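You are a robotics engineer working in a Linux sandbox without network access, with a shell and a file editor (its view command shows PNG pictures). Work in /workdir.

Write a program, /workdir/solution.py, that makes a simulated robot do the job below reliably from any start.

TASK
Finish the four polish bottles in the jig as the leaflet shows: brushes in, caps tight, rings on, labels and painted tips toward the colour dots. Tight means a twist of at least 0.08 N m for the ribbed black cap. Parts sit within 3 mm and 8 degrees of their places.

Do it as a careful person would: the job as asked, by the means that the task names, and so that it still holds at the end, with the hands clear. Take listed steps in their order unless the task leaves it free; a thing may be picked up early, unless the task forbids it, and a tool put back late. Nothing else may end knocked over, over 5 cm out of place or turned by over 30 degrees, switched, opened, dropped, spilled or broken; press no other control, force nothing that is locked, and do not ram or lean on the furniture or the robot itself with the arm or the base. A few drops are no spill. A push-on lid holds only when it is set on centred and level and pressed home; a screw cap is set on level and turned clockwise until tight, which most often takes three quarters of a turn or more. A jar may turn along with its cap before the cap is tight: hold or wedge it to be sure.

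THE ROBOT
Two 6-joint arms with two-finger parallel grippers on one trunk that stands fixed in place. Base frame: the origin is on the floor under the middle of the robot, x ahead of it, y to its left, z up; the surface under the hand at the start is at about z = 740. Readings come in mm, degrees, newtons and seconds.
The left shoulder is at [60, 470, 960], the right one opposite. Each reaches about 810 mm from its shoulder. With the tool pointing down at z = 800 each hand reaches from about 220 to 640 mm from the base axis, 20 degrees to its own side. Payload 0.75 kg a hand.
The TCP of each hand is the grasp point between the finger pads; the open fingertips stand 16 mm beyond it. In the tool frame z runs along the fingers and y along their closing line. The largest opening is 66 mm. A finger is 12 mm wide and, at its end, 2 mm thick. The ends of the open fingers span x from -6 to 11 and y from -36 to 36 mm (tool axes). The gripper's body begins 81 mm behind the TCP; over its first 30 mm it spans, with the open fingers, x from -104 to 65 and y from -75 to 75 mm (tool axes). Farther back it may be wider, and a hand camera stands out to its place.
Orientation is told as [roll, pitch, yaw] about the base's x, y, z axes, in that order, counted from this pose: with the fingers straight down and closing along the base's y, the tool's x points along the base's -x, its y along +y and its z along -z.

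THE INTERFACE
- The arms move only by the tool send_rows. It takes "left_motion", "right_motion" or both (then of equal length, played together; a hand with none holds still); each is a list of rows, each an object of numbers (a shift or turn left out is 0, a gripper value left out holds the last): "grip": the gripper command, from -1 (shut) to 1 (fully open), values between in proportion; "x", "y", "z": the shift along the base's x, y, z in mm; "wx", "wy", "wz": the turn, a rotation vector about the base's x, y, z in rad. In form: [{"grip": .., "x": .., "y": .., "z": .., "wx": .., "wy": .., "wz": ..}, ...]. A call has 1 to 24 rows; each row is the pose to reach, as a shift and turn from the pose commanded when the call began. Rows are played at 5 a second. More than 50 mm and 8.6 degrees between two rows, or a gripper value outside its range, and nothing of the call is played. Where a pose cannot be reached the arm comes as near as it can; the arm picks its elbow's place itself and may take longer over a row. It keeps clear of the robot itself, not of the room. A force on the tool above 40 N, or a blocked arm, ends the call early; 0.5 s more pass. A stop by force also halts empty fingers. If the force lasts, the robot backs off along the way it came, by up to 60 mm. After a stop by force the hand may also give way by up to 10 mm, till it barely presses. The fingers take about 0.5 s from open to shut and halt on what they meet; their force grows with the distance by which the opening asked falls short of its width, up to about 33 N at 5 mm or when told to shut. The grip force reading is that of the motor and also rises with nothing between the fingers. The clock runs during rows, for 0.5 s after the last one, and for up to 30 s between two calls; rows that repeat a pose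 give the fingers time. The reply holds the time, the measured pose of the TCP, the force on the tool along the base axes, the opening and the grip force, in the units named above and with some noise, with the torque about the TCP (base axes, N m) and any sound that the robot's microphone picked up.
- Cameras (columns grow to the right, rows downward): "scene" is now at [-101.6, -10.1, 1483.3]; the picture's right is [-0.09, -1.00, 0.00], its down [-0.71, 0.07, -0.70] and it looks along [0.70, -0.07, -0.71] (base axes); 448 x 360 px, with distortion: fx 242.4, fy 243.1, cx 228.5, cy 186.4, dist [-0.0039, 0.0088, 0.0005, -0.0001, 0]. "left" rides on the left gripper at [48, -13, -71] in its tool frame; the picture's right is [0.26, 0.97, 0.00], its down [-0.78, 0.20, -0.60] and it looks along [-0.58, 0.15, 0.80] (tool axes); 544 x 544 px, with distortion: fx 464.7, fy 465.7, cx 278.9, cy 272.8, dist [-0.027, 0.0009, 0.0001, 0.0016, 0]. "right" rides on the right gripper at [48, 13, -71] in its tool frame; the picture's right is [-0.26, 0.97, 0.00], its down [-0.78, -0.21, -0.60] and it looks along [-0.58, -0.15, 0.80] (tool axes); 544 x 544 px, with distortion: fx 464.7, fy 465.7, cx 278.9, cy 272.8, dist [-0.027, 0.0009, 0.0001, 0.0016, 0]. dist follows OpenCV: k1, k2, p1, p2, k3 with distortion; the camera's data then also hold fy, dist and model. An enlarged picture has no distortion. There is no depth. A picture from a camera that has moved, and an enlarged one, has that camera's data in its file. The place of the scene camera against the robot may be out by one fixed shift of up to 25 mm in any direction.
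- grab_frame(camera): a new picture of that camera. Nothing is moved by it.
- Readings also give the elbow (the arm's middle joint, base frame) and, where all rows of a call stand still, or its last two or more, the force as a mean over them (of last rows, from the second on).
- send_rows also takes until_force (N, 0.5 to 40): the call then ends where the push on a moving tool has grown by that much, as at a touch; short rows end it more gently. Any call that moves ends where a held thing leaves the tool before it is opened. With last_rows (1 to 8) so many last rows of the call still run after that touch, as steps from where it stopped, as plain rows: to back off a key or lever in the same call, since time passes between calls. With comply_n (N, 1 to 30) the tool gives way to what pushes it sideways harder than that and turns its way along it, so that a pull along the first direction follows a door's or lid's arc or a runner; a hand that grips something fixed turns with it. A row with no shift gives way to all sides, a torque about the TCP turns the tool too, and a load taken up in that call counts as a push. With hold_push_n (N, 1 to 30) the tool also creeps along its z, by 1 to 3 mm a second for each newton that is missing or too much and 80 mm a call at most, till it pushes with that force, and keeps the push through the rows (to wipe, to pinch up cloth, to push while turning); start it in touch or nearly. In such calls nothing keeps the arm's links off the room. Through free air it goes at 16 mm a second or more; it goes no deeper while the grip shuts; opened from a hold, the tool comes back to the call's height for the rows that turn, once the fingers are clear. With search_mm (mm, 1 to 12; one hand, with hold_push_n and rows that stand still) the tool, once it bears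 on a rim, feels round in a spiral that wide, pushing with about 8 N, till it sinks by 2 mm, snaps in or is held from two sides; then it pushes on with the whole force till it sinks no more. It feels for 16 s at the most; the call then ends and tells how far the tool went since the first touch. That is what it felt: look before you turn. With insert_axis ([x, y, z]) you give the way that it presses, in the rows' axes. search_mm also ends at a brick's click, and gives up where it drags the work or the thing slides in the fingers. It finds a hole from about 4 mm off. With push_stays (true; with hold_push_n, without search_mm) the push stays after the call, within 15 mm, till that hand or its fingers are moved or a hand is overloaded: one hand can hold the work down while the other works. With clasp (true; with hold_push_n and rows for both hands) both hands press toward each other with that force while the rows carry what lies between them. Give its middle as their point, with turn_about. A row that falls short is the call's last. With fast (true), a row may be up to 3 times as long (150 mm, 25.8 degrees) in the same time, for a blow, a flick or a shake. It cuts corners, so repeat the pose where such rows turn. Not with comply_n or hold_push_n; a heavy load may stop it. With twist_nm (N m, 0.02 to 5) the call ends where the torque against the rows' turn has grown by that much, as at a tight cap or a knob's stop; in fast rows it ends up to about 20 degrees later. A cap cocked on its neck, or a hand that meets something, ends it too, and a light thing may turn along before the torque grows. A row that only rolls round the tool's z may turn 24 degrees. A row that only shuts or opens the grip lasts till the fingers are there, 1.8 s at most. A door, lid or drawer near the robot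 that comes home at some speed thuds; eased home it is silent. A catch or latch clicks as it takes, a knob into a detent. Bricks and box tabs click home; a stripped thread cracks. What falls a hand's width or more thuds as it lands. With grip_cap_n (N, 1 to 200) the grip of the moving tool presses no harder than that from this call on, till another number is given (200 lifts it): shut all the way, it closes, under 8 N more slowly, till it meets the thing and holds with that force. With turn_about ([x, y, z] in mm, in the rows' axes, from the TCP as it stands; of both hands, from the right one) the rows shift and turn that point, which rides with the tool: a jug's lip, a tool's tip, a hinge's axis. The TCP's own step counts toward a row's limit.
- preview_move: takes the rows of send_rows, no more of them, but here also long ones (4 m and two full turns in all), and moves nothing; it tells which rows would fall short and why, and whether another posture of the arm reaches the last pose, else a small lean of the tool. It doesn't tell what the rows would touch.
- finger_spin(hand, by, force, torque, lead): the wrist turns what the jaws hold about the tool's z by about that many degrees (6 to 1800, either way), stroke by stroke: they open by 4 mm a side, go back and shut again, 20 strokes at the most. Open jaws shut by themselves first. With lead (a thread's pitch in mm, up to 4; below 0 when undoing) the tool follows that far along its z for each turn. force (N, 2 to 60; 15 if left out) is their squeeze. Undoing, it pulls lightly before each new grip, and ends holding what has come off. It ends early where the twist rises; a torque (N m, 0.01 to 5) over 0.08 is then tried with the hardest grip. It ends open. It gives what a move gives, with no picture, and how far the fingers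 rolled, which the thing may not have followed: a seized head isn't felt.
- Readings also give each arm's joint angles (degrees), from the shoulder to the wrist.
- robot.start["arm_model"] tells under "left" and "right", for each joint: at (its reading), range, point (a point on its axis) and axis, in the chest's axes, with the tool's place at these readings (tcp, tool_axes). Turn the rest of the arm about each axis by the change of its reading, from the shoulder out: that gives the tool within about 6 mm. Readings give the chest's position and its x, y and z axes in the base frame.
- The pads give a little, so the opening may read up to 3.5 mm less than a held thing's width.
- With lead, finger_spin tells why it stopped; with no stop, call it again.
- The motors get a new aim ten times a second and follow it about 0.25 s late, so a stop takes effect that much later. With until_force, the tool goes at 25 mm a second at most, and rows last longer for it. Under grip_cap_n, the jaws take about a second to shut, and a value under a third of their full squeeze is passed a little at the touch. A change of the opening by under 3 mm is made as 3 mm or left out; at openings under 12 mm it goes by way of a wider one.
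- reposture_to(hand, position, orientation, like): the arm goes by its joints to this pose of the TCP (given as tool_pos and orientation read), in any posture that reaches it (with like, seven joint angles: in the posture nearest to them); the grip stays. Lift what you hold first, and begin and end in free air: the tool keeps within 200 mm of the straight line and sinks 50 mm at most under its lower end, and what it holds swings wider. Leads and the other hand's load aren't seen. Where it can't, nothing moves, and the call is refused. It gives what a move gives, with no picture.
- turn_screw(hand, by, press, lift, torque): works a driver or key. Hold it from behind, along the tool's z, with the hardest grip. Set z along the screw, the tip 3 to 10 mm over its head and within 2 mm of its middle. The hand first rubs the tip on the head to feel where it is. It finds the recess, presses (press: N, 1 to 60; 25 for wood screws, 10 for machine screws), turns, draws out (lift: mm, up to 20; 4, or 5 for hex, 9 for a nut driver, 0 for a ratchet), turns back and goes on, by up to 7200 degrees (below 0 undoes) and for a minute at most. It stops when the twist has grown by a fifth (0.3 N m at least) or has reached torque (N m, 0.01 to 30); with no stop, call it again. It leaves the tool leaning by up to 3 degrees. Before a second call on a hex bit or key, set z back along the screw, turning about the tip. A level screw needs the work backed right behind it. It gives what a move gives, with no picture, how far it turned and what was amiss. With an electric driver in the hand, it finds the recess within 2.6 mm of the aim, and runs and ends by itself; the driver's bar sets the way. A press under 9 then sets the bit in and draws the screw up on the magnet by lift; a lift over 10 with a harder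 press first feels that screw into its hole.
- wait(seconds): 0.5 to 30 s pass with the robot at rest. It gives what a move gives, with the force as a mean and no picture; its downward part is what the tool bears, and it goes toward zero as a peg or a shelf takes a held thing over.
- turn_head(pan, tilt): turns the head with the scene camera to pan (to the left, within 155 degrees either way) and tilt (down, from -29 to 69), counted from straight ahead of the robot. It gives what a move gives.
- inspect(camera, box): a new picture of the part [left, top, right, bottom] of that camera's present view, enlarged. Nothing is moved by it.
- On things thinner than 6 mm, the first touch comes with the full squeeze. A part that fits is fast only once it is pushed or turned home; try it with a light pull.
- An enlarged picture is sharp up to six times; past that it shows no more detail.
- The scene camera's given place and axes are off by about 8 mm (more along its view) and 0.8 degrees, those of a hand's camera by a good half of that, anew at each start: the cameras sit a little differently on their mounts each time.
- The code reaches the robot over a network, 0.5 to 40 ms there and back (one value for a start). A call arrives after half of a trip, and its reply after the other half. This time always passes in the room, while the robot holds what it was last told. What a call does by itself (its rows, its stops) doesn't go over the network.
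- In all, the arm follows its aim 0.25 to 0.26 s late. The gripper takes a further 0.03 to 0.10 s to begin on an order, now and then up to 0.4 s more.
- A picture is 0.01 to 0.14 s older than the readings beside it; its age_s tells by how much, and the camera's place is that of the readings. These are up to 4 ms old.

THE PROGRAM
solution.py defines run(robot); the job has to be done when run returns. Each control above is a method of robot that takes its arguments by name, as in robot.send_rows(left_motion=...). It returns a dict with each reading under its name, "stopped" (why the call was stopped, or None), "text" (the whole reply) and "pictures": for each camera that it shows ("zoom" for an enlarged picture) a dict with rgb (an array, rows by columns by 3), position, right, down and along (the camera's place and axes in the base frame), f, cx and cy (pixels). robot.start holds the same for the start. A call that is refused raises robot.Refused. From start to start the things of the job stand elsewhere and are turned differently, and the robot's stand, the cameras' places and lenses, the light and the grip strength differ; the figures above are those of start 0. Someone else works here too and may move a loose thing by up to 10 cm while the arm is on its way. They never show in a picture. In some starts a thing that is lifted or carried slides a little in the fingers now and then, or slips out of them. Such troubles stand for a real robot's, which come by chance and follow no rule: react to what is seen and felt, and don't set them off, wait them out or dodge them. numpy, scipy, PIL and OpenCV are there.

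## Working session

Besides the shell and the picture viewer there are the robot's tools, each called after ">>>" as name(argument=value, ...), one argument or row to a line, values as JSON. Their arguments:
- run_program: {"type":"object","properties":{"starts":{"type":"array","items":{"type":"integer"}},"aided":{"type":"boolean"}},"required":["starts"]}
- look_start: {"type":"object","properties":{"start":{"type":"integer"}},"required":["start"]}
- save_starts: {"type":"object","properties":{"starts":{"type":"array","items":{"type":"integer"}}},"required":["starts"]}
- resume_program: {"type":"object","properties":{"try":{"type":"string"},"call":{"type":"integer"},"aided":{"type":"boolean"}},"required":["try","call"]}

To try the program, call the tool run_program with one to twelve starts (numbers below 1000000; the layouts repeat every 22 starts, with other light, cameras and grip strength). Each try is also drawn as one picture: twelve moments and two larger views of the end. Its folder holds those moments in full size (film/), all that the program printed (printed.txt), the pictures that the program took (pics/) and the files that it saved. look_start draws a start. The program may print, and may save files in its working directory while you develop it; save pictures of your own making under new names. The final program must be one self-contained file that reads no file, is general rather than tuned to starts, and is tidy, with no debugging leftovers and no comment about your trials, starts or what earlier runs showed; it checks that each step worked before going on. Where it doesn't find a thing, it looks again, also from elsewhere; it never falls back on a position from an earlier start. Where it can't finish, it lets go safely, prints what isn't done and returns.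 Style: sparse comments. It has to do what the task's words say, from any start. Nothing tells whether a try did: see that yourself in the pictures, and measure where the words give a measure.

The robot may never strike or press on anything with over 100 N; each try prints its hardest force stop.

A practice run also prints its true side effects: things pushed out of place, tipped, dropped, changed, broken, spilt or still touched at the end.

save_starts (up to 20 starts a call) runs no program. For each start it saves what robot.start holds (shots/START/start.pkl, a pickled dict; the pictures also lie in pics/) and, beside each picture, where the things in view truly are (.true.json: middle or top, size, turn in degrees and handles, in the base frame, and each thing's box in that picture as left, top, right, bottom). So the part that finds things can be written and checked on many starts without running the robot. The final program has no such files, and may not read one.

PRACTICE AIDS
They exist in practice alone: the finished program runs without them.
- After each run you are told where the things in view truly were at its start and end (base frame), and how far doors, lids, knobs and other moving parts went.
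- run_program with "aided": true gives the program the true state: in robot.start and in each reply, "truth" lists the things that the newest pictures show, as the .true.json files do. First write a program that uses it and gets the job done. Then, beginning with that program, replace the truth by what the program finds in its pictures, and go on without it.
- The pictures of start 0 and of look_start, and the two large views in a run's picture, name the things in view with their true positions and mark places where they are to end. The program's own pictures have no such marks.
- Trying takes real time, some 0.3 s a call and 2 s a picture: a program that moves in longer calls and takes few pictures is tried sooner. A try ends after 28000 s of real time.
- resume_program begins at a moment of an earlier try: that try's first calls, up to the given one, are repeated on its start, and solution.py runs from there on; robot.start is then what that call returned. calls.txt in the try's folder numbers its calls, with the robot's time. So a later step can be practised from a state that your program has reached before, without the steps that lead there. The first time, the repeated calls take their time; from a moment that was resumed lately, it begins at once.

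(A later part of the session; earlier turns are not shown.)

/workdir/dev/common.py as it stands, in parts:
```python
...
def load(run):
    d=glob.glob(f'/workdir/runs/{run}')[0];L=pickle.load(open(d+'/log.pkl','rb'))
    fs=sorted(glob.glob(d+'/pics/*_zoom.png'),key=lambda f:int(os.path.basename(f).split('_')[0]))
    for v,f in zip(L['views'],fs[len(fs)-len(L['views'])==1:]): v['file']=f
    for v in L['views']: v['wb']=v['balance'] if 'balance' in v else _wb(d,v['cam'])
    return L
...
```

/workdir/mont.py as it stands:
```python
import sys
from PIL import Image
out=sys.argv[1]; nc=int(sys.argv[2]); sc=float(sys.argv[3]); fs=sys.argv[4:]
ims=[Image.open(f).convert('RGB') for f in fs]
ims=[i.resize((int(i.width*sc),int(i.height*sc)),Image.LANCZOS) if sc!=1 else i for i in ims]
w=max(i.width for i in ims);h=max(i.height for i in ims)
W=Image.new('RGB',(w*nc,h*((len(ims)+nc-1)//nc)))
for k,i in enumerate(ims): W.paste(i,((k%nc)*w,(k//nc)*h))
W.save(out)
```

```bash
cd /workdir; P=runs/070_start2319/pics; python3 mont.py m1.png 3 0.8 $(for i in 1157 1162 1170 1262 1361 1079; do echo $P/${i}_zoom.png; done); cat src/25_find.py
```

```text
def spot_jig(view, guess=None, cov=None, filled=()):
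    """The pose of the jig that puts its dots, or the bottles in filled pockets, on blobs of their colours; or None."""
    spots = []
    for slot, colour in enumerate(COLOURS):
        uv, area = view.blobs(colour, 15)
        anchor, least, most = (POCKETS[slot] + Z * 12, 250, 2000) if slot in filled else (DOTS[slot], 60, 300)
        places = view.on_level(uv, JIG_TOP + anchor[2])
        slant = np.abs(view.rays(uv)[:, 2]) / (view.rays(uv) @ view.T[:3, 2])
        size = area / view.scale(places) ** 2 / slant
        near = True if guess is None else norm(places - apply(guess, anchor)) < 60
        keep = (size > least) & (size < most) & near
        spots.append([None] + [(slot, pixel, place @ (1, 1j, 0), anchor @ (1, 1j, 0))
                               for pixel, place in zip(uv[keep], places[keep])][:6])
    best = (1, None)
    for choice in itertools.product(*spots):
        if choice.count(None) < (2 if guess is None else 3):
            have, uv, places, anchors = map(np.array, zip(*filter(None, choice)))
            spin, origin = np.linalg.lstsq(np.c_[anchors, np.ones(len(have))], places, rcond=None)[0]
            miss = np.abs(places - origin - spin * anchors).max()
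            worth = len(have) - miss / (8 if filled else 4) - 6 * abs(abs(spin) - 1)
            if worth > best[0]:
                best = (worth, flat(origin.real, origin.imag, JIG_TOP, np.angle(spin, deg=True)), have, uv)
    if best[1] is None:
        return None
    _, T, have, uv = best
    if guess is None:
        return T
    T, prior = guess, np.linalg.inv(cov)
    for _ in range(5):
        points = apply(T, DOTS[have])
        J = np.vstack([pixel_motion(view, points, np.tile(n, (len(have), 1)), T[:3, 3]) for n in np.eye(2)])
        miss = (uv - view.project(points)).T.ravel()
        T = moved(T, np.linalg.solve(J.T @ J + prior, J.T @ miss - prior @ gap(T, guess, T[:3, 3])))
    return T


def spot_board(view, shape, others, last=None):
    """Fits a board to the largest patch of wood; its brushes, or else its last pose, tell which way round it lies."""
    wood = cv2.morphologyEx(np.uint8(view.tone("wood") > 0.5), cv2.MORPH_OPEN, np.ones((5, 5)))
    patches = cv2.findContours(wood, cv2.RETR_EXTERNAL, cv2.CHAIN_APPROX_SIMPLE)[0]
    if not patches:
        return None
    border = view.on_level(max(patches, key=cv2.contourArea)[:, 0], TABLE + 8)
    (x, y), (a, b), yaw = cv2.minAreaRect(np.float32(border[:, :2]))
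    cov = spread(20, 20, 8, 1, 1, 5)
    fits = [Fit([view], shape, flat(x, y, TABLE + 8, yaw + 90 * (b > a) + flip), cov, others, 25) for flip in (0, 180)]
    if last:
        best = max(fits, key=lambda fit: fit.T[:3, 0] @ last.T[:3, 0])
    else:
        best = max(fits, key=lambda fit: fit.score + 0.1 * (shape is BRUSH_BOARD) * len(racked_brushes(view, fit.T)))
    return best if best.score > 0.45 else None


def racked_brushes(view, T):
    """The holes of the rack over which a white head shows."""
    holes = apply(T, RACK_HOLES)
    heads = holes[:, None] + lathe((2.5, 16), (2.5, 22))
    white = [sample(view.tone("white"), view.project(heads + d)).mean(1) for d in grid((-3, 0, 3), (-3, 0, 3), [0])]
    return holes[np.max(white, 0) > 0.5]


def detect_racked(views, at, span, board):
    """The best fit of a brush that hangs in the rack near a point."""
    def fit_at(start, views):
        rack = Body(board.shape, shifted(board.T, start - at))
        return Fit(views, BRUSH, pose(start), spread(5, 5, 1.5, 0.7, 0.7, 1), [rack], 3.5)

    steps = np.linspace(-span, span, span // 3 + 1)
    best = max((fit_at(at + d, views[:1]) for d in grid(steps, steps, [0])), key=lambda fit: fit.score)
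    return fit_at(best.T[:3, 3], views)


def floor_at(point, supports):
    for body in supports:
        solid = body.shape.solids[0]
        if solid.distance(np.r_[apply(inv(body.T), point)[:2], solid.centre[2]]) < 0:
            return body.at[2]
    return TABLE


def detect_fallen(views, at, span, others, supports, last):
    """The best fit of a brush that lies near a point with its bristles on a dark speck, or None."""
    view, fits = views[0], []
    for speck in view.blobs("black", 6)[0]:
        for floor in {TABLE} | {body.at[2] for body in supports}:
            tip = view.on_level(speck, floor + 2.4)
            if norm((tip - at)[:2]) < span + 22 and floor_at(tip, supports) == floor:
                fits += [Fit([view], BRUSH, pose(tip - R @ BRISTLES, R), spread(2, 2, 1, 4, 4, 4), others, 2.5)
                         for R in BRUSH.attitudes]
    starts = [fit.T for fit in sorted(fits, key=lambda fit: -fit.score)[:2]]
    starts += [shifted(T, d) for T in last for d in grid((-4, 0, 4), (-4, 0, 4), [0])]
    fits = [Fit(views, BRUSH, T, spread(4, 4, 2, 6, 6, 6), others, 2.5) for T in starts]
    for fit in fits:
        bristles = apply(fit.T, BRISTLES + np.outer(range(-3, 4), Z))
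        dark = max(sample(seen.tone("black"), seen.project(bristles)[None]).mean() for seen in views)
        fit.score = (fit.score + 0.08) * ramp(dark, 0.1, 0.5) * ramp(fit.count, 45, 75)
    return max(fits, key=lambda fit: fit.score, default=None)


def levelled(shape, T, within=10):
    """The pose made exactly upright or lying if it nearly is, else None."""
    R = T[:3, :3]
    axes = {"bottle": (X, -X, Y, -Y, Z), "ring": (Z, -Z), "cap": (Z, -Z, unit(R[2] * (1, 1, 0)))}.get(shape.name, ())
    for axis in axes:
        tilt = angle(R @ axis, Z)
        if tilt < within and norm(axis) > 0:
            return pose(T[:3, 3], turn(unit(np.cross(R @ axis, Z)) * tilt) @ R)
    return None


def grounded(shape, T, eye, floor):
    """The pose slid along the line of sight till the thing touches that level."""
    ray = T[:3, 3] - eye
    return shifted(T, ray / ray[2] * (floor - apply(T, shape.points)[:, 2].min()))


def at_rest(views, shape, T, others, supports, reach):
    """Fits of a thing that lies level or leans on something, marked down as far as they are unlikely."""
    def nearest(fit):
        filled = apply(fit.T, shape.surface)
        return min([solid.distance(apply(inv(body.T), filled)).min()
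                    for body in supports for solid in body.shape.solids], default=9.0)

    level, eye = levelled(shape, T), views[0].eye
    fits = []
    if level is not None:
        for floor in {TABLE} | {body.at[2] for body in supports}:
            guess = grounded(shape, level, eye, floor)
            if any(floor_at(guess[:3, 3] + d, supports) == floor for d in circle(4, 0, 4)):
                fits.append(Fit(views, shape, guess, spread(6, 6, 1, 0.4, 0.4, 10), others, reach + 1))
    if level is None or angle(level[:3, 2], T[:3, 2]) > 3:
        fit = Fit(views, shape, grounded(shape, T, eye, TABLE), spread(8, 8, 3, 10, 10, 12), others, reach)
        fit = Fit(views, shape, grounded(shape, fit.T, eye, TABLE), spread(6, 6, 1.5, 8, 8, 8), others, 1.5, fit.T)
        fit.score -= 0.03 + 0.07 * ramp(nearest(fit), 2, 5)
        fits.append(fit)
    for fit in fits:
        fit.score -= 0.2 * ramp(-nearest(fit), 2.5, 6) + 0.05 * (shape.name == "ring" and fit.T[2, 2] < 0.5)
    return fits


def proposals(view, shape, at, span, others, count):
    """Poses near a point in which the shape covers the most of its tone."""
    half = int(shape.radius * 1.15 + 2)
    size = 2 * (half + int(span)) + 1
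    patch = View(np.zeros((size, size, 3), np.uint8), norm(at - view.eye), (size // 2, size // 2),
                 pose(view.eye, frame_with_z(at - view.eye, view.T[:3, 0])))
    pixels = grid(range(size), range(size))[:, ::-1]
    rays = patch.rays(pixels)
    uv = view.project(view.eye + 100 * rays).reshape(size, size, 2)
    blur = max(0.4 * view.scale(at), 0.3)
    own, white = (sample(cv2.GaussianBlur(view.tone(name), (0, 0), blur), uv) for name in (shape.tone, "white"))
    if shape.name == "cap":
        own = cv2.morphologyEx(own, cv2.MORPH_CLOSE, np.ones((4, 4)))
    if shape.name == "bottle":
        own = np.maximum(own, white * cv2.morphologyEx(own, cv2.MORPH_CLOSE, np.ones((17, 17))) * 0.6)
    tones = np.full(len(rays), shape.tone, object)
    known = view.shows(uv) & ~hidden(view.eye, view.eye + (patch.f - 8) * rays, view.screens + others,
                                     tones, grow=0.5).reshape(size, size)
    evidence = [np.float32((own - 0.3) * known), np.float32(0.7 * (white - 0.5) * known)]
    found = []
    for R in shape.attitudes:
        T, canvas = pose(at, R), np.zeros((size, size), np.uint8)
        for solid in sorted(shape.solids, key=lambda solid: -norm(apply(T, solid.centre) - view.eye)):
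            stamp(canvas, patch.project(apply(T, solid.points)), 1 + (solid.tone != shape.tone))
        rims = [np.float32(patch.project(apply(T, mark.points))) for mark in shape.marks if mark.window]
        if rims:
            area, hole = cv2.intersectConvexConvex(*map(cv2.convexHull, rims))
            if area > 4:
                stamp(canvas, hole, 0)
        canvas = canvas[size // 2 - half:size // 2 + half + 1, size // 2 - half:size // 2 + half + 1]
        match = sum(cv2.matchTemplate(evidence[i - 1], np.float32(canvas == i), cv2.TM_CCORR)
                    for i in range(1, canvas.max() + 1))
        _, worth, _, corner = cv2.minMaxLoc(match)
        found.append((worth, pose(view.eye + patch.f * patch.rays(np.add(corner, half)), R)))
    chosen = {True: [], False: []}
    for worth, T in sorted(found, key=lambda option: -option[0]):
        steady = levelled(shape, T) is not None
        group = chosen[steady]
        if worth > 50 and len(group) < count and all(differ(shape, T, U) for U in group):
            group.append(T)
    return chosen[True] + chosen[False]


def differ(shape, A, B):
    if norm(A[:3, 3] - B[:3, 3]) > 6:
        return True
    R = A[:3, :3].T @ B[:3, :3]
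    spin = abs(wrap(heading(R[:, 0]), 90 if shape.name == "bottle" else 360))
    return R[2, 2] < 0.92 or (spin > 22 and shape.name in ("bottle", "ring"))


def turned_over(T):
    return T @ pose(R=turn(X * 180))


def perches(seat):
    """Poses in which a ring is cocked on the top of the cap, high above its seat."""
    return [seat @ moved(pose(Z * 33), np.r_[0, 0, 0, axis], Z * 30)
            for lean in (10, 22, 34) for axis in circle(lean, 0, 3 + lean // 2)]


def detect(views, shape, at, span, others, supports, last=()):
    """The best fit of a thing that rests near a point or in one of its last poses, or None."""
    if shape is BRUSH:
        return detect_fallen(views, at, span, others, supports, last)
    fits = []
    for view in views[:2]:
        for T in proposals(view, shape, at, span, others, 5 if shape.name == "bottle" else 3):
            tries = at_rest([view], shape, T, others, supports, 3.5)
            fits += sorted(tries, key=lambda fit: -fit.score)[:2]
    starts = []
    for fit in sorted(fits, key=lambda fit: -fit.score):
        if fit.score > 0.2 and len(starts) < 6 and all(differ(shape, fit.T, T) for T in starts):
            starts.append(fit.T)
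    if shape.name == "cap":
        starts = starts[:3] + [T @ pose(Z * along) for T in starts[:1] for along in (-5, 5)]
        starts += [turned_over(T) for T in starts]
    fits = [fit for T in starts + list(last) for fit in at_rest(views, shape, T, others, supports, 3.0)]
    seats = [body.T @ pose(seat) for body in supports if body.shape is JIG for seat in BOTTLE_SEATS]
    for seat in seats:
        away = norm((seat[:3, 3] - at)[:2]) - span
        if shape.name == "bottle" and away < 10:
            fits.append(Fit(views, shape, seat, spread(4, 4, 2, 1, 1, 3), others, 5))
        if shape.name == "ring" and away < 40:
            seated = [seat @ flat(0, 0, SEATS["ring"], spin) for spin in around(12)]
            fits.append(max((Fit(views, shape, T, spread(3, 3, 3, 3, 3, 12), others)
                             for T in seated + perches(seated[0])), key=lambda fit: fit.evidence))
    return max(fits, key=lambda fit: fit.score, default=None)


def patch_values(view, image, T, points, facing, others):
    """The picture's values at those points of a face that show, and how squarely it is seen."""
    points = apply(T, points)
    uv = view.project(points)
    shown = view.shows(uv) & ~hidden(view.eye, points, view.screens + others, grow=1.0)
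    weight = ramp(unit(view.eye - points.mean(0)) @ T[:3, :3] @ facing, 0.2, 0.45) * ramp(shown.mean(), 0.2, 0.5)
    return (np.median(sample(image, uv[None, shown])), weight) if weight else (0.0, 0.0)


def quarter(T, count):
    return T @ pose(R=turn(Z * 90 * count))


def label_signs(view, T, colour, others):
    """For each side of a bottle: above 0 where the label shows, below 0 where there is none."""
    def values(image, heights):
        points = grid(range(-8, 9, 2), [-14], heights)
        return np.array([patch_values(view, image, quarter(T, k), points, -Y, others) for k in range(4)]).T

    middle, low = range(-4, 6), range(-19, -9)
    (own, weight), (white, _) = values(view.tone(colour), middle), values(view.tone("white"), middle)
    grey, foot = (values(view.smooth.min(2), heights)[0] for heights in (middle, low))
    paler = (values(view.tone(colour), low)[0] > 0.5) * ramp(grey / (foot + 5), 1.2, 1.45)
    return weight * np.where(own > 0.6, -1, (own < 0.3) * np.maximum(paler, 0.6 * (white > 0.7)))


def bore_signs(view, T, others):
    """For the lower and the upper end of a cap: above 0 where the bore shows, below 0 where it is shut."""
    view.tone("black")
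    signs = np.zeros(2)
    for k, end in enumerate((-1, 1)):
        (inner, weight), (rim, seen) = (
            patch_values(view, view.smooth.sum(2), T, lathe(*[(r, 18 * end) for r in radii]), Z * end, others)
            for radii in ((2, 3.5, 5), (7.6, 8.2)))
        signs[k] = min(weight, seen) * (2 * ramp(inner / max(rim, 1), 0.93, 0.8) - 1)
    return signs
```

View /workdir/m1.png

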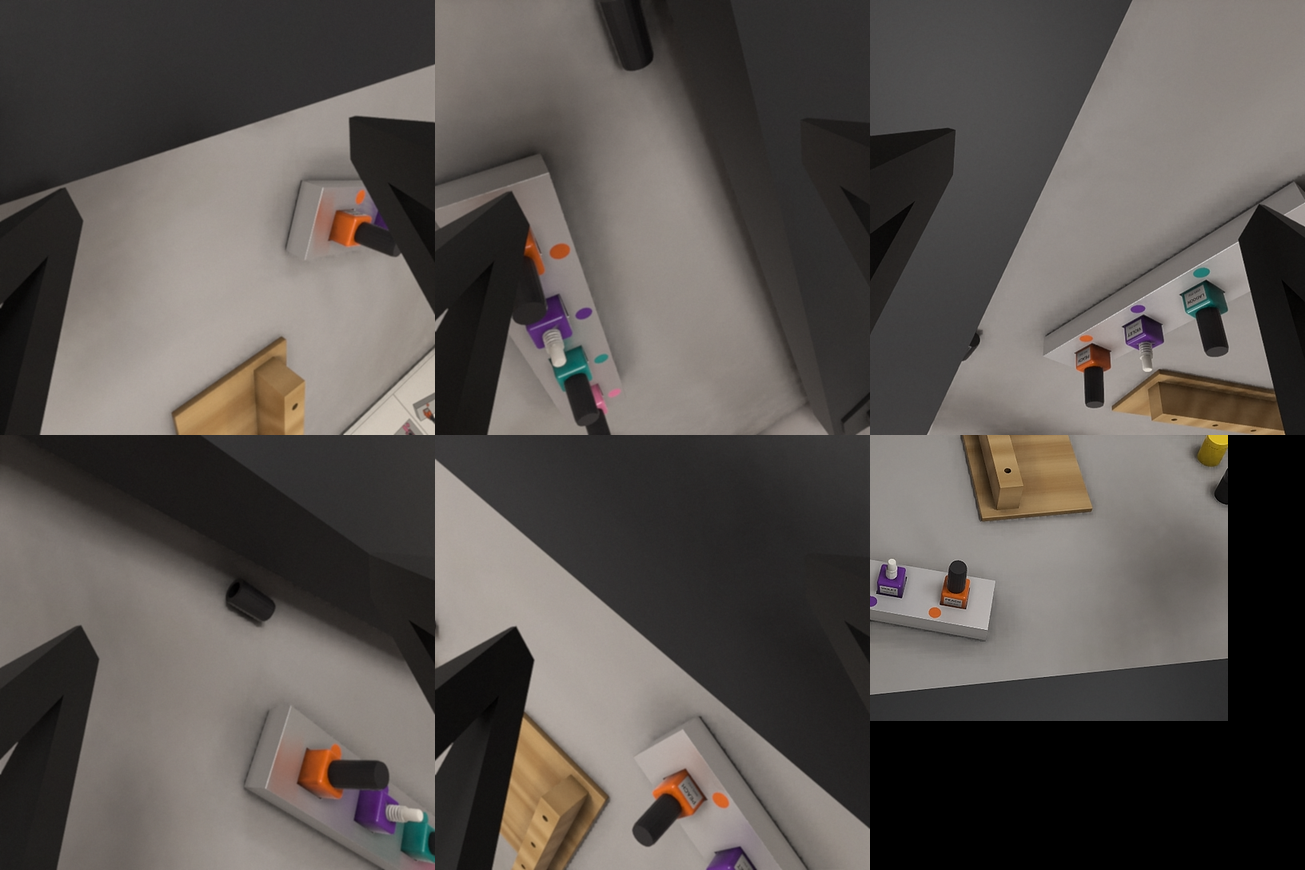

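```bash
cd /workdir; P=runs/070_start2319/pics; python3 mont.py m1.png 5 0.5 $(for i in 619 623 625 628 637 640 641 643 646 647 649 652 653 655 666 668 670 683 717 719 720 721 722 724 727; do echo $P/${i}_zoom.png; done); sed -n '300,322p' src/60_job.py; cat dev/common.py
```

```text
    def outlook(self, arm, gate, slot):
        """Joint angles near a pose at which the slot and enough of the jig show past the fingers and their load."""
        own = np.vstack([circle(r, z, 8, POCKETS[slot]) for r, z in ((15, 20), (6, 32), (20, 0))])
        marks = apply(self.jig.T, np.vstack([own] + [mark.points for mark in JIG.marks]))
        shifts = np.vstack([Z * 8] + [circle(r, z, 8) for r, z in ((22, 12), (44, 18), (44, 45), (70, 45))])
        tools = poses_from(gate[:3, 3] + shifts, gate[:3, :3])
        q, costs = arm.joints(tools), norm(shifts) / 200 + 0.3 * arm.load.tries * self.random.random(len(tools))
        costs += 5 * ramp(room(tools, self.riders(arm), self.obstacles()), 8, 4) + 10 * ~within_limits(q)
        for i, tool in enumerate(tools):
            screens = [Body(fingers(arm.opening), tool), Body(arm.load.shape, tool @ arm.held), STAND]
            shown = np.all(np.abs(arm.pixel(apply(arm.tool() @ inv(tool), marks)) / arm.size - 0.5) < 0.5, 1)
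            shown &= ~hidden(apply(tool, arm.mount()[:3, 3]), marks, screens)
            costs[i] += 1 - shown[:len(own)].mean() + ramp(shown[len(own):].sum(), 130, 50)
        return q[costs.argmin()]

    def rock(self, arm, T, point):
        """Keeps a light push on a part that has snagged and works it sideways till it sinks on."""
        back = unit(arm.miss(T, point)[:2])
        aside = back[::-1] * (1, -1)
        for step in (back * 6, aside * 5, aside * -10, aside * 5 - back * 11, back * 5):
            before = arm.miss(T, point)[2]
            arm.nudge(np.r_[step, arm.push() - 5, 0, 0, 0], point, 3)
            if arm.miss(T, point)[2] > before + 2:
import sys,glob,pickle,json,os,time
sys.path.insert(0,'/workdir/dev')
def source(upto=89):
    return ''.join(open(f).read() for f in sorted(glob.glob('/workdir/src/[0-9]*.py')) if int(os.path.basename(f)[:2])<=upto)
for _f in sorted(glob.glob('/workdir/src/[0-9]*.py')):
    if int(os.path.basename(_f)[:2])<=89: exec(compile(open(_f).read().replace('self.poses = [moved(self.T, slip) for slip in slips]','self.poses = [moved(self.T, slip) for slip in slips]; self.points, self.source, self.good = points, source, good'),_f,'exec'))
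np.set_printoptions(precision=2,suppress=True,linewidth=200)
def canvas(v,sc=1): return cv2.resize(np.uint8(np.clip(v.image,0,255)),None,fx=sc,fy=sc,interpolation=cv2.INTER_CUBIC)
def dots_on(im,uv,col=(255,0,0),sc=1,r=1.0):
    for p in uv:
        if np.all(np.abs(p)<5000): cv2.circle(im,(int(((p[0]+.5)*sc-.5)*16),int(((p[1]+.5)*sc-.5)*16)),int(16*r),col,-1,cv2.LINE_AA,4)
    return im
def fit_on(im,v,f,sc=1,k=0):
    if f.count:
        m=f.source==k;uv=v.project(f.points[m]);g=f.good[m];dots_on(im,uv[g>.6],(0,255,0),sc);dots_on(im,uv[(g<=.6)&(g>.3)],(255,255,0),sc);dots_on(im,uv[g<=.3],(255,0,0),sc)
    return im
def text_on(im,t,y=14): cv2.putText(im,t,(3,y),0,.45,(0,0,0),3);cv2.putText(im,t,(3,y),0,.45,(255,255,0),1);return im
def show(ims,nc=2,out='/workdir/m1.png',sc=1):
    h=max(i.shape[0] for i in ims);w=max(i.shape[1] for i in ims)
    W=np.zeros((h*((len(ims)+nc-1)//nc),w*nc,3),np.uint8)
    for k,i in enumerate(ims): W[(k//nc)*h:(k//nc)*h+i.shape[0],(k%nc)*w:(k%nc)*w+i.shape[1]]=i
    if sc!=1: W=cv2.resize(W,None,fx=sc,fy=sc,interpolation=cv2.INTER_AREA)
    cv2.imwrite(out,W[...,::-1])
def load(run):
    d=glob.glob(f'/workdir/runs/{run}')[0];L=pickle.load(open(d+'/log.pkl','rb'))
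    fs=sorted(glob.glob(d+'/pics/*_zoom.png'),key=lambda f:int(os.path.basename(f).split('_')[0]))
    for v,f in zip(L['views'],fs[len(fs)-len(L['views'])==1:]): v['file']=f
    for v in L['views']: v['wb']=v['balance'] if 'balance' in v else _wb(d,v['cam'])
    return L
import functools
@functools.cache
def _wb(d,cam): return white_balance(cv2.imread(f'{d}/pics/000_{cam}.png')[...,::-1])
def view_of(v):
    w=View(cv2.imread(v['file'])[...,::-1]*v['wb'],v['f'],v['c'],v['T'],[Body(fingers(v['opening']),v['tool'])] if v['cam']!='scene' else [],4 if v['cam']=='scene' else 1.5);w.meta=v;return w

def state(run,n):
    class U(pickle.Unpickler):
        def persistent_load(s,k): return None if k in('robot','none') else globals()[k]
    return U(open(glob.glob(f'/workdir/runs/{run}')[0]+f'/state_{n}.pkl','rb')).load()
def replay(L,i,sc=1):
    """The picture with the edge points of all the fits that were made first on it."""
    v=L['views'][i];w=view_of(v);im=canvas(w,sc);t=[]
    for name,uv,g,score in v.get('fits',[]):
        dots_on(im,uv[g>.6],(0,255,0),sc);dots_on(im,uv[(g<=.6)&(g>.3)],(255,255,0),sc);dots_on(im,uv[g<=.3],(255,0,0),sc);t.append(f'{name[:4]} {score:.2f}')
    return text_on(im,f"{i} {v['tag']} "+' '.join(t))
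def relocate(B,L,part,ids):
    """Runs locate on logged pictures."""
    it=iter(ids)
    def watch(*a,**k):
        try: return view_of(L['views'][next(it)])
        except StopIteration: return view_of(L['views'][ids[-1]])
    B.watch=watch
    d=detect
    def det(*a,**k):
        f=d(*a,**k); print('   detect',f and round(f.score,2),f and np.round(f.scores,2)); return f
    globals()['detect']=det
    try: B.locate(part)
    except Trouble as t: print(t)
    finally: globals()['detect']=d
    print(part.colour,part.kind,part.at,'tilt %.0f'%angle(part.T[:3,2],Z),part.oriented)
def refix(B):
    B.fixtures=[STAND]; B.find_board=lambda s,side:B.boards[side<0]; B.head.look=lambda *a:None
    g=globals(); r=g['racked_brushes']; keep=list(B.parts); g['racked_brushes']=lambda *a:[]
    B.find_boards(); g['racked_brushes']=r; B.parts=keep
def told(B,m,part): return f'{m.arm.name} final {m.final} cost {m.cost:.1f} w {m.width} open {m.opening:.0f} tilt {angle((part.T@m.reach)[:3,2],-Z):.0f}/{angle((m.target@m.grasp)[:3,2],-Z):.0f} q {m.arm.joints(part.T@m.reach)} {m.arm.joints(m.target@m.grasp)}'
```

View /workdir/m1.png

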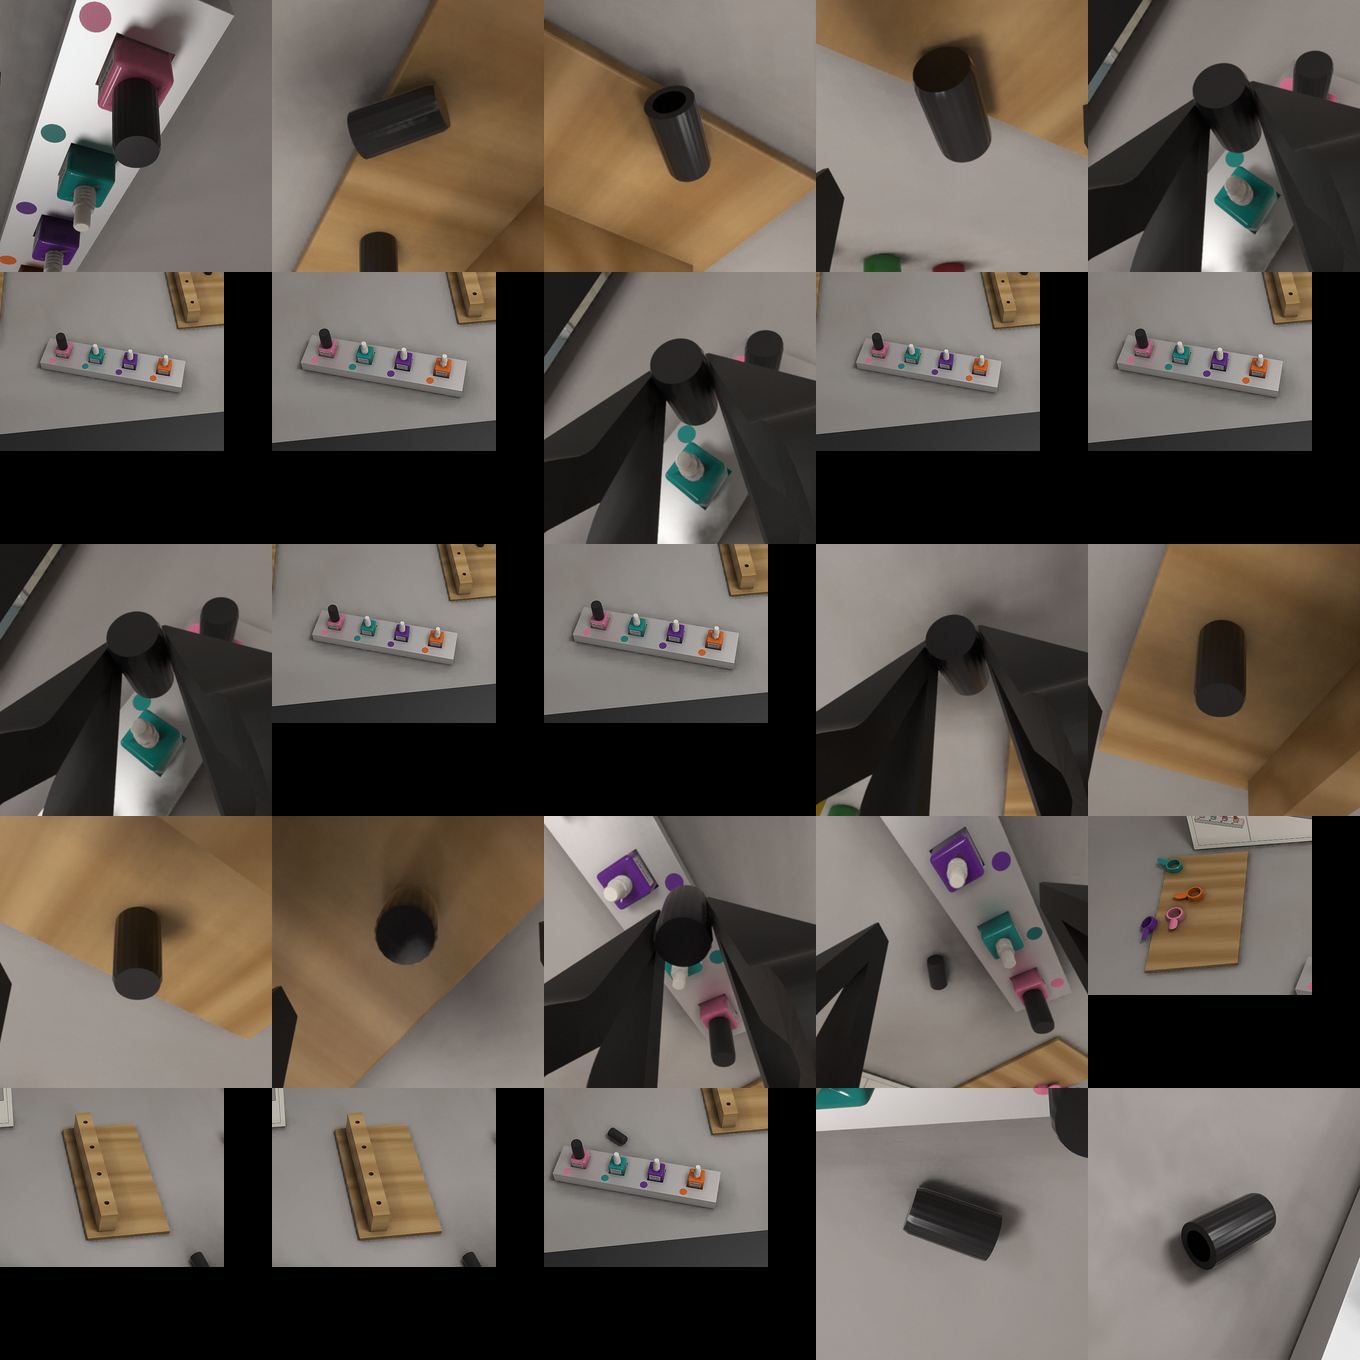

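```bash
cd /workdir; python3 - <<'E'
import json,numpy as np
P='runs/070_start2319/pics'
def at(n,u,v,z):
    d=json.load(open(f'{P}/{n}_zoom.json'));r=np.array(d['along'])+(u-d['cx'])/d['f']*np.array(d['right'])+(v-d['cy'])/d['f']*np.array(d['down'])
    p=np.array(d['position']);return np.round(p+r*(z-p[2])/r[2]),np.round(p)
for n,u,v,z in [(619,272,272,800),(623,250,245,752),(625,272,272,752),(655,280,230,783),(666,272,272,766),(683,270,220,830),(717,240,310,750),(720,400,340,750),(724,272,272,750),(734,272,272,750),(884,272,272,750),(887,272,272,750),(894,272,272,750),(917,250,220,758),(1262,315,210,750)]:
    print(n,*at(n,u,v,z))
E
cat src/20_vision.py | sed -n 1,140p
```

```text
619 [389.  69. 800.] [378. 199. 947.]
623 [ 513. -309.  752.] [ 394. -366.  921.]
625 [ 513. -327.  752.] [ 599. -426.  926.]
655 [ 364. -343.  783.] [ 318. -339.  858.]
666 [ 608. -276.  766.] [ 508. -314.  893.]
683 [329. -18. 830.] [285. -36. 938.]
717 [456.   9. 750.] [307. -80. 938.]
720 [ 399. -346.  750.] [-116.   -9. 1466.]
724 [455.   2. 750.] [328.  95. 923.]
734 [456.  25. 750.] [368. -39. 840.]
884 [637. 207. 750.] [482. 253. 915.]
887 [632. 220. 750.] [694. 348. 912.]
894 [ 378. -341.  750.] [ 223. -326.  921.]
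917 [ 333. -299.  758.] [ 405. -350.  804.]
1262 [ 184. -222.  750.] [ 345. -367.  980.]


# ------------------------------------------------------------------ vision

def ramp(value, low, high):
    return np.clip((value - low) / (high - low), 0, 1)


def white_balance(rgb):
    """Channel gains that give the plain surroundings one and the same warm grey."""
    pixels = np.float32(rgb[::3, ::3]).reshape(-1, 3)
    top = pixels.max(1)
    plain = pixels[(top > 0.6 * np.percentile(top, 85)) & (pixels.min(1) > 0.7 * top)]
    return np.float32((1, 0.95, 0.93)) / np.median(plain / plain[:, :1], 0)


class View:
    """An undistorted picture with the pose of its camera."""

    def __init__(self, rgb, f, centre, T, screens=(), slop=1.5):
        self.image = np.float32(rgb) * np.float32(160 / max(np.percentile(rgb[::4, ::4].max(2), 85), 60))
        self.f, self.centre, self.T, self.screens = f, np.array(centre, float), T, list(screens)
        self.size = np.array(rgb.shape[1::-1])
        self.slop, self.tones = slop, {}

    @property
    def eye(self):
        return self.T[:3, 3]

    def renew(self):
        """Takes over what has been learnt about the camera's place since."""
        change = self.camera.place(self.q) @ inv(self.T)
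        for body in [self] + self.screens:
            body.T = change @ body.T

    def project(self, points):
        p = (points - self.eye) @ self.T[:3, :3]
        return self.f * p[..., :2] / np.maximum(p[..., 2:], 1.0) + self.centre

    def rays(self, uv):
        uv = np.asarray(uv, float)
        return unit(np.concatenate([(uv - self.centre) / self.f, np.ones_like(uv[..., :1])], -1)) @ self.T[:3, :3].T

    def on_level(self, uv, z):
        rays = self.rays(uv)
        return self.eye + rays * ((z - self.eye[2]) / np.minimum(rays[..., 2], -1e-3))[..., None]

    def scale(self, point):
        """Pixels for a millimetre at that place."""
        return self.f / np.maximum((point - self.eye) @ self.T[:3, 2], 1.0)

    def shows(self, uv, border=3):
        return np.all((uv >= border) & (uv < self.size - border), -1)

    def tone(self, name):
        """For each pixel, how well it matches a tone, from 0 to 1."""
        if not self.tones:
            self.smooth = cv2.GaussianBlur(self.image, (0, 0), 0.8)
            self.tones["hsv"] = cv2.split(cv2.cvtColor(self.smooth, cv2.COLOR_RGB2HSV))
        if name not in self.tones:
            self.tones[name] = np.float32(tone_match(name, *self.tones["hsv"]))
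        return self.tones[name]

    def blobs(self, name, least, known=(), thick=1):
        """Middles and areas of the patches of a tone, leaving out thin lines and the known clouds of points."""
        mask = np.uint8(self.tone(name) > 0.5)
        for points in known:
            stamp(mask, self.project(points.mean(0) + (points - points.mean(0)) * 1.15), 0)
        if thick > 1:
            mask = cv2.morphologyEx(mask, cv2.MORPH_CLOSE, np.ones((thick // 2, thick // 2)))
            mask = cv2.morphologyEx(mask, cv2.MORPH_OPEN, cv2.getStructuringElement(cv2.MORPH_ELLIPSE, (thick, thick)))
        _, _, stats, centres = cv2.connectedComponentsWithStats(mask)
        keep = np.flatnonzero(stats[1:, 4] >= least) + 1
        return centres[keep], stats[keep, 4]


def stamp(canvas, uv, value):
    cv2.fillConvexPoly(canvas, np.int32(np.round(cv2.convexHull(np.float32(uv)) * 8)), value, shift=3)


def tone_match(name, hue, sat, value):
    def band(middle, width):
        return ramp(np.abs(wrap(hue - middle)), width + 4, width - 4)

    if name == "black":
        return ramp(value + sat * value, 125, 85)
    if name == "white":
        return ramp(sat, 0.35, 0.2) * ramp(value, 60, 100)
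    lit = ramp(sat * value, 8, 20)
    if name == "pink":
        return band(335, 22) * ramp(sat, 0.22, 0.34) * lit
    if name == "teal":
        return band(178, 30) * ramp(sat, 0.22, 0.38) * lit
    if name == "purple":
        return band(275, 28) * ramp(sat, 0.25, 0.4) * lit
    if name == "orange":
        return band(12, 14) * ramp(sat, 0.58, 0.7) * lit
    return band(33, 10) * ramp(sat, 0.28, 0.4) * lit


def sample(image, uv):
    uv = np.float32(uv)
    return cv2.remap(image, uv[..., 0], uv[..., 1], cv2.INTER_LINEAR, borderMode=cv2.BORDER_REPLICATE)


def hidden(eye, points, bodies, tones=None, skip=None, grow=1.5):
    """Which points lie behind one of the bodies, or before one of their own tone."""
    reach = norm(points - eye)
    rays = (points - eye) / reach[:, None]
    out = np.zeros(len(points), bool)
    for body in bodies:
        origin, local = apply(inv(body.T), eye), rays @ body.T[:3, :3]
        for solid in body.shape.solids:
            to = solid.centre - origin
            near = np.flatnonzero(to @ to - (local @ to) ** 2 < (solid.radius + grow) ** 2)
            if skip is not None:
                near = near[skip[near] != id(solid)]
            if len(near):
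                entry = solid.entry(origin, local[near], grow)
                out[near] |= entry < reach[near] - 2 * grow - 0.5
                if tones is not None and solid.tone:
                    out[near] |= np.isfinite(entry) & (tones[near] == solid.tone)
    return out


def outline(view, shape, T, others=()):
    """Points on the visible edges of a shape, their outward normals in the picture, their tones."""
    pieces = []
    for solid in shape.solids:
        if solid.traced:
            points = apply(T, solid.points)
            uv = view.project(points)
            loop = cv2.convexHull(np.float32(uv), returnPoints=False)[:, 0]
            loop = np.r_[loop, loop[0]]
            run = np.r_[0, np.cumsum(norm(np.diff(uv[loop], axis=0)) + 1e-6)]
            count = int(np.clip(run[-1] / view.scale(points.mean(0)) / shape.step, 12, 160))
            at = np.interp((np.arange(count) + 0.5) / count * run[-1], run, np.arange(len(run)))
            a, b = points[loop[at.astype(int)]], points[loop[at.astype(int) + 1]]
            pieces.append((a + (b - a) * (at % 1)[:, None], unit(b - a), solid.tone, id(solid)))
    for mark in shape.marks:
```

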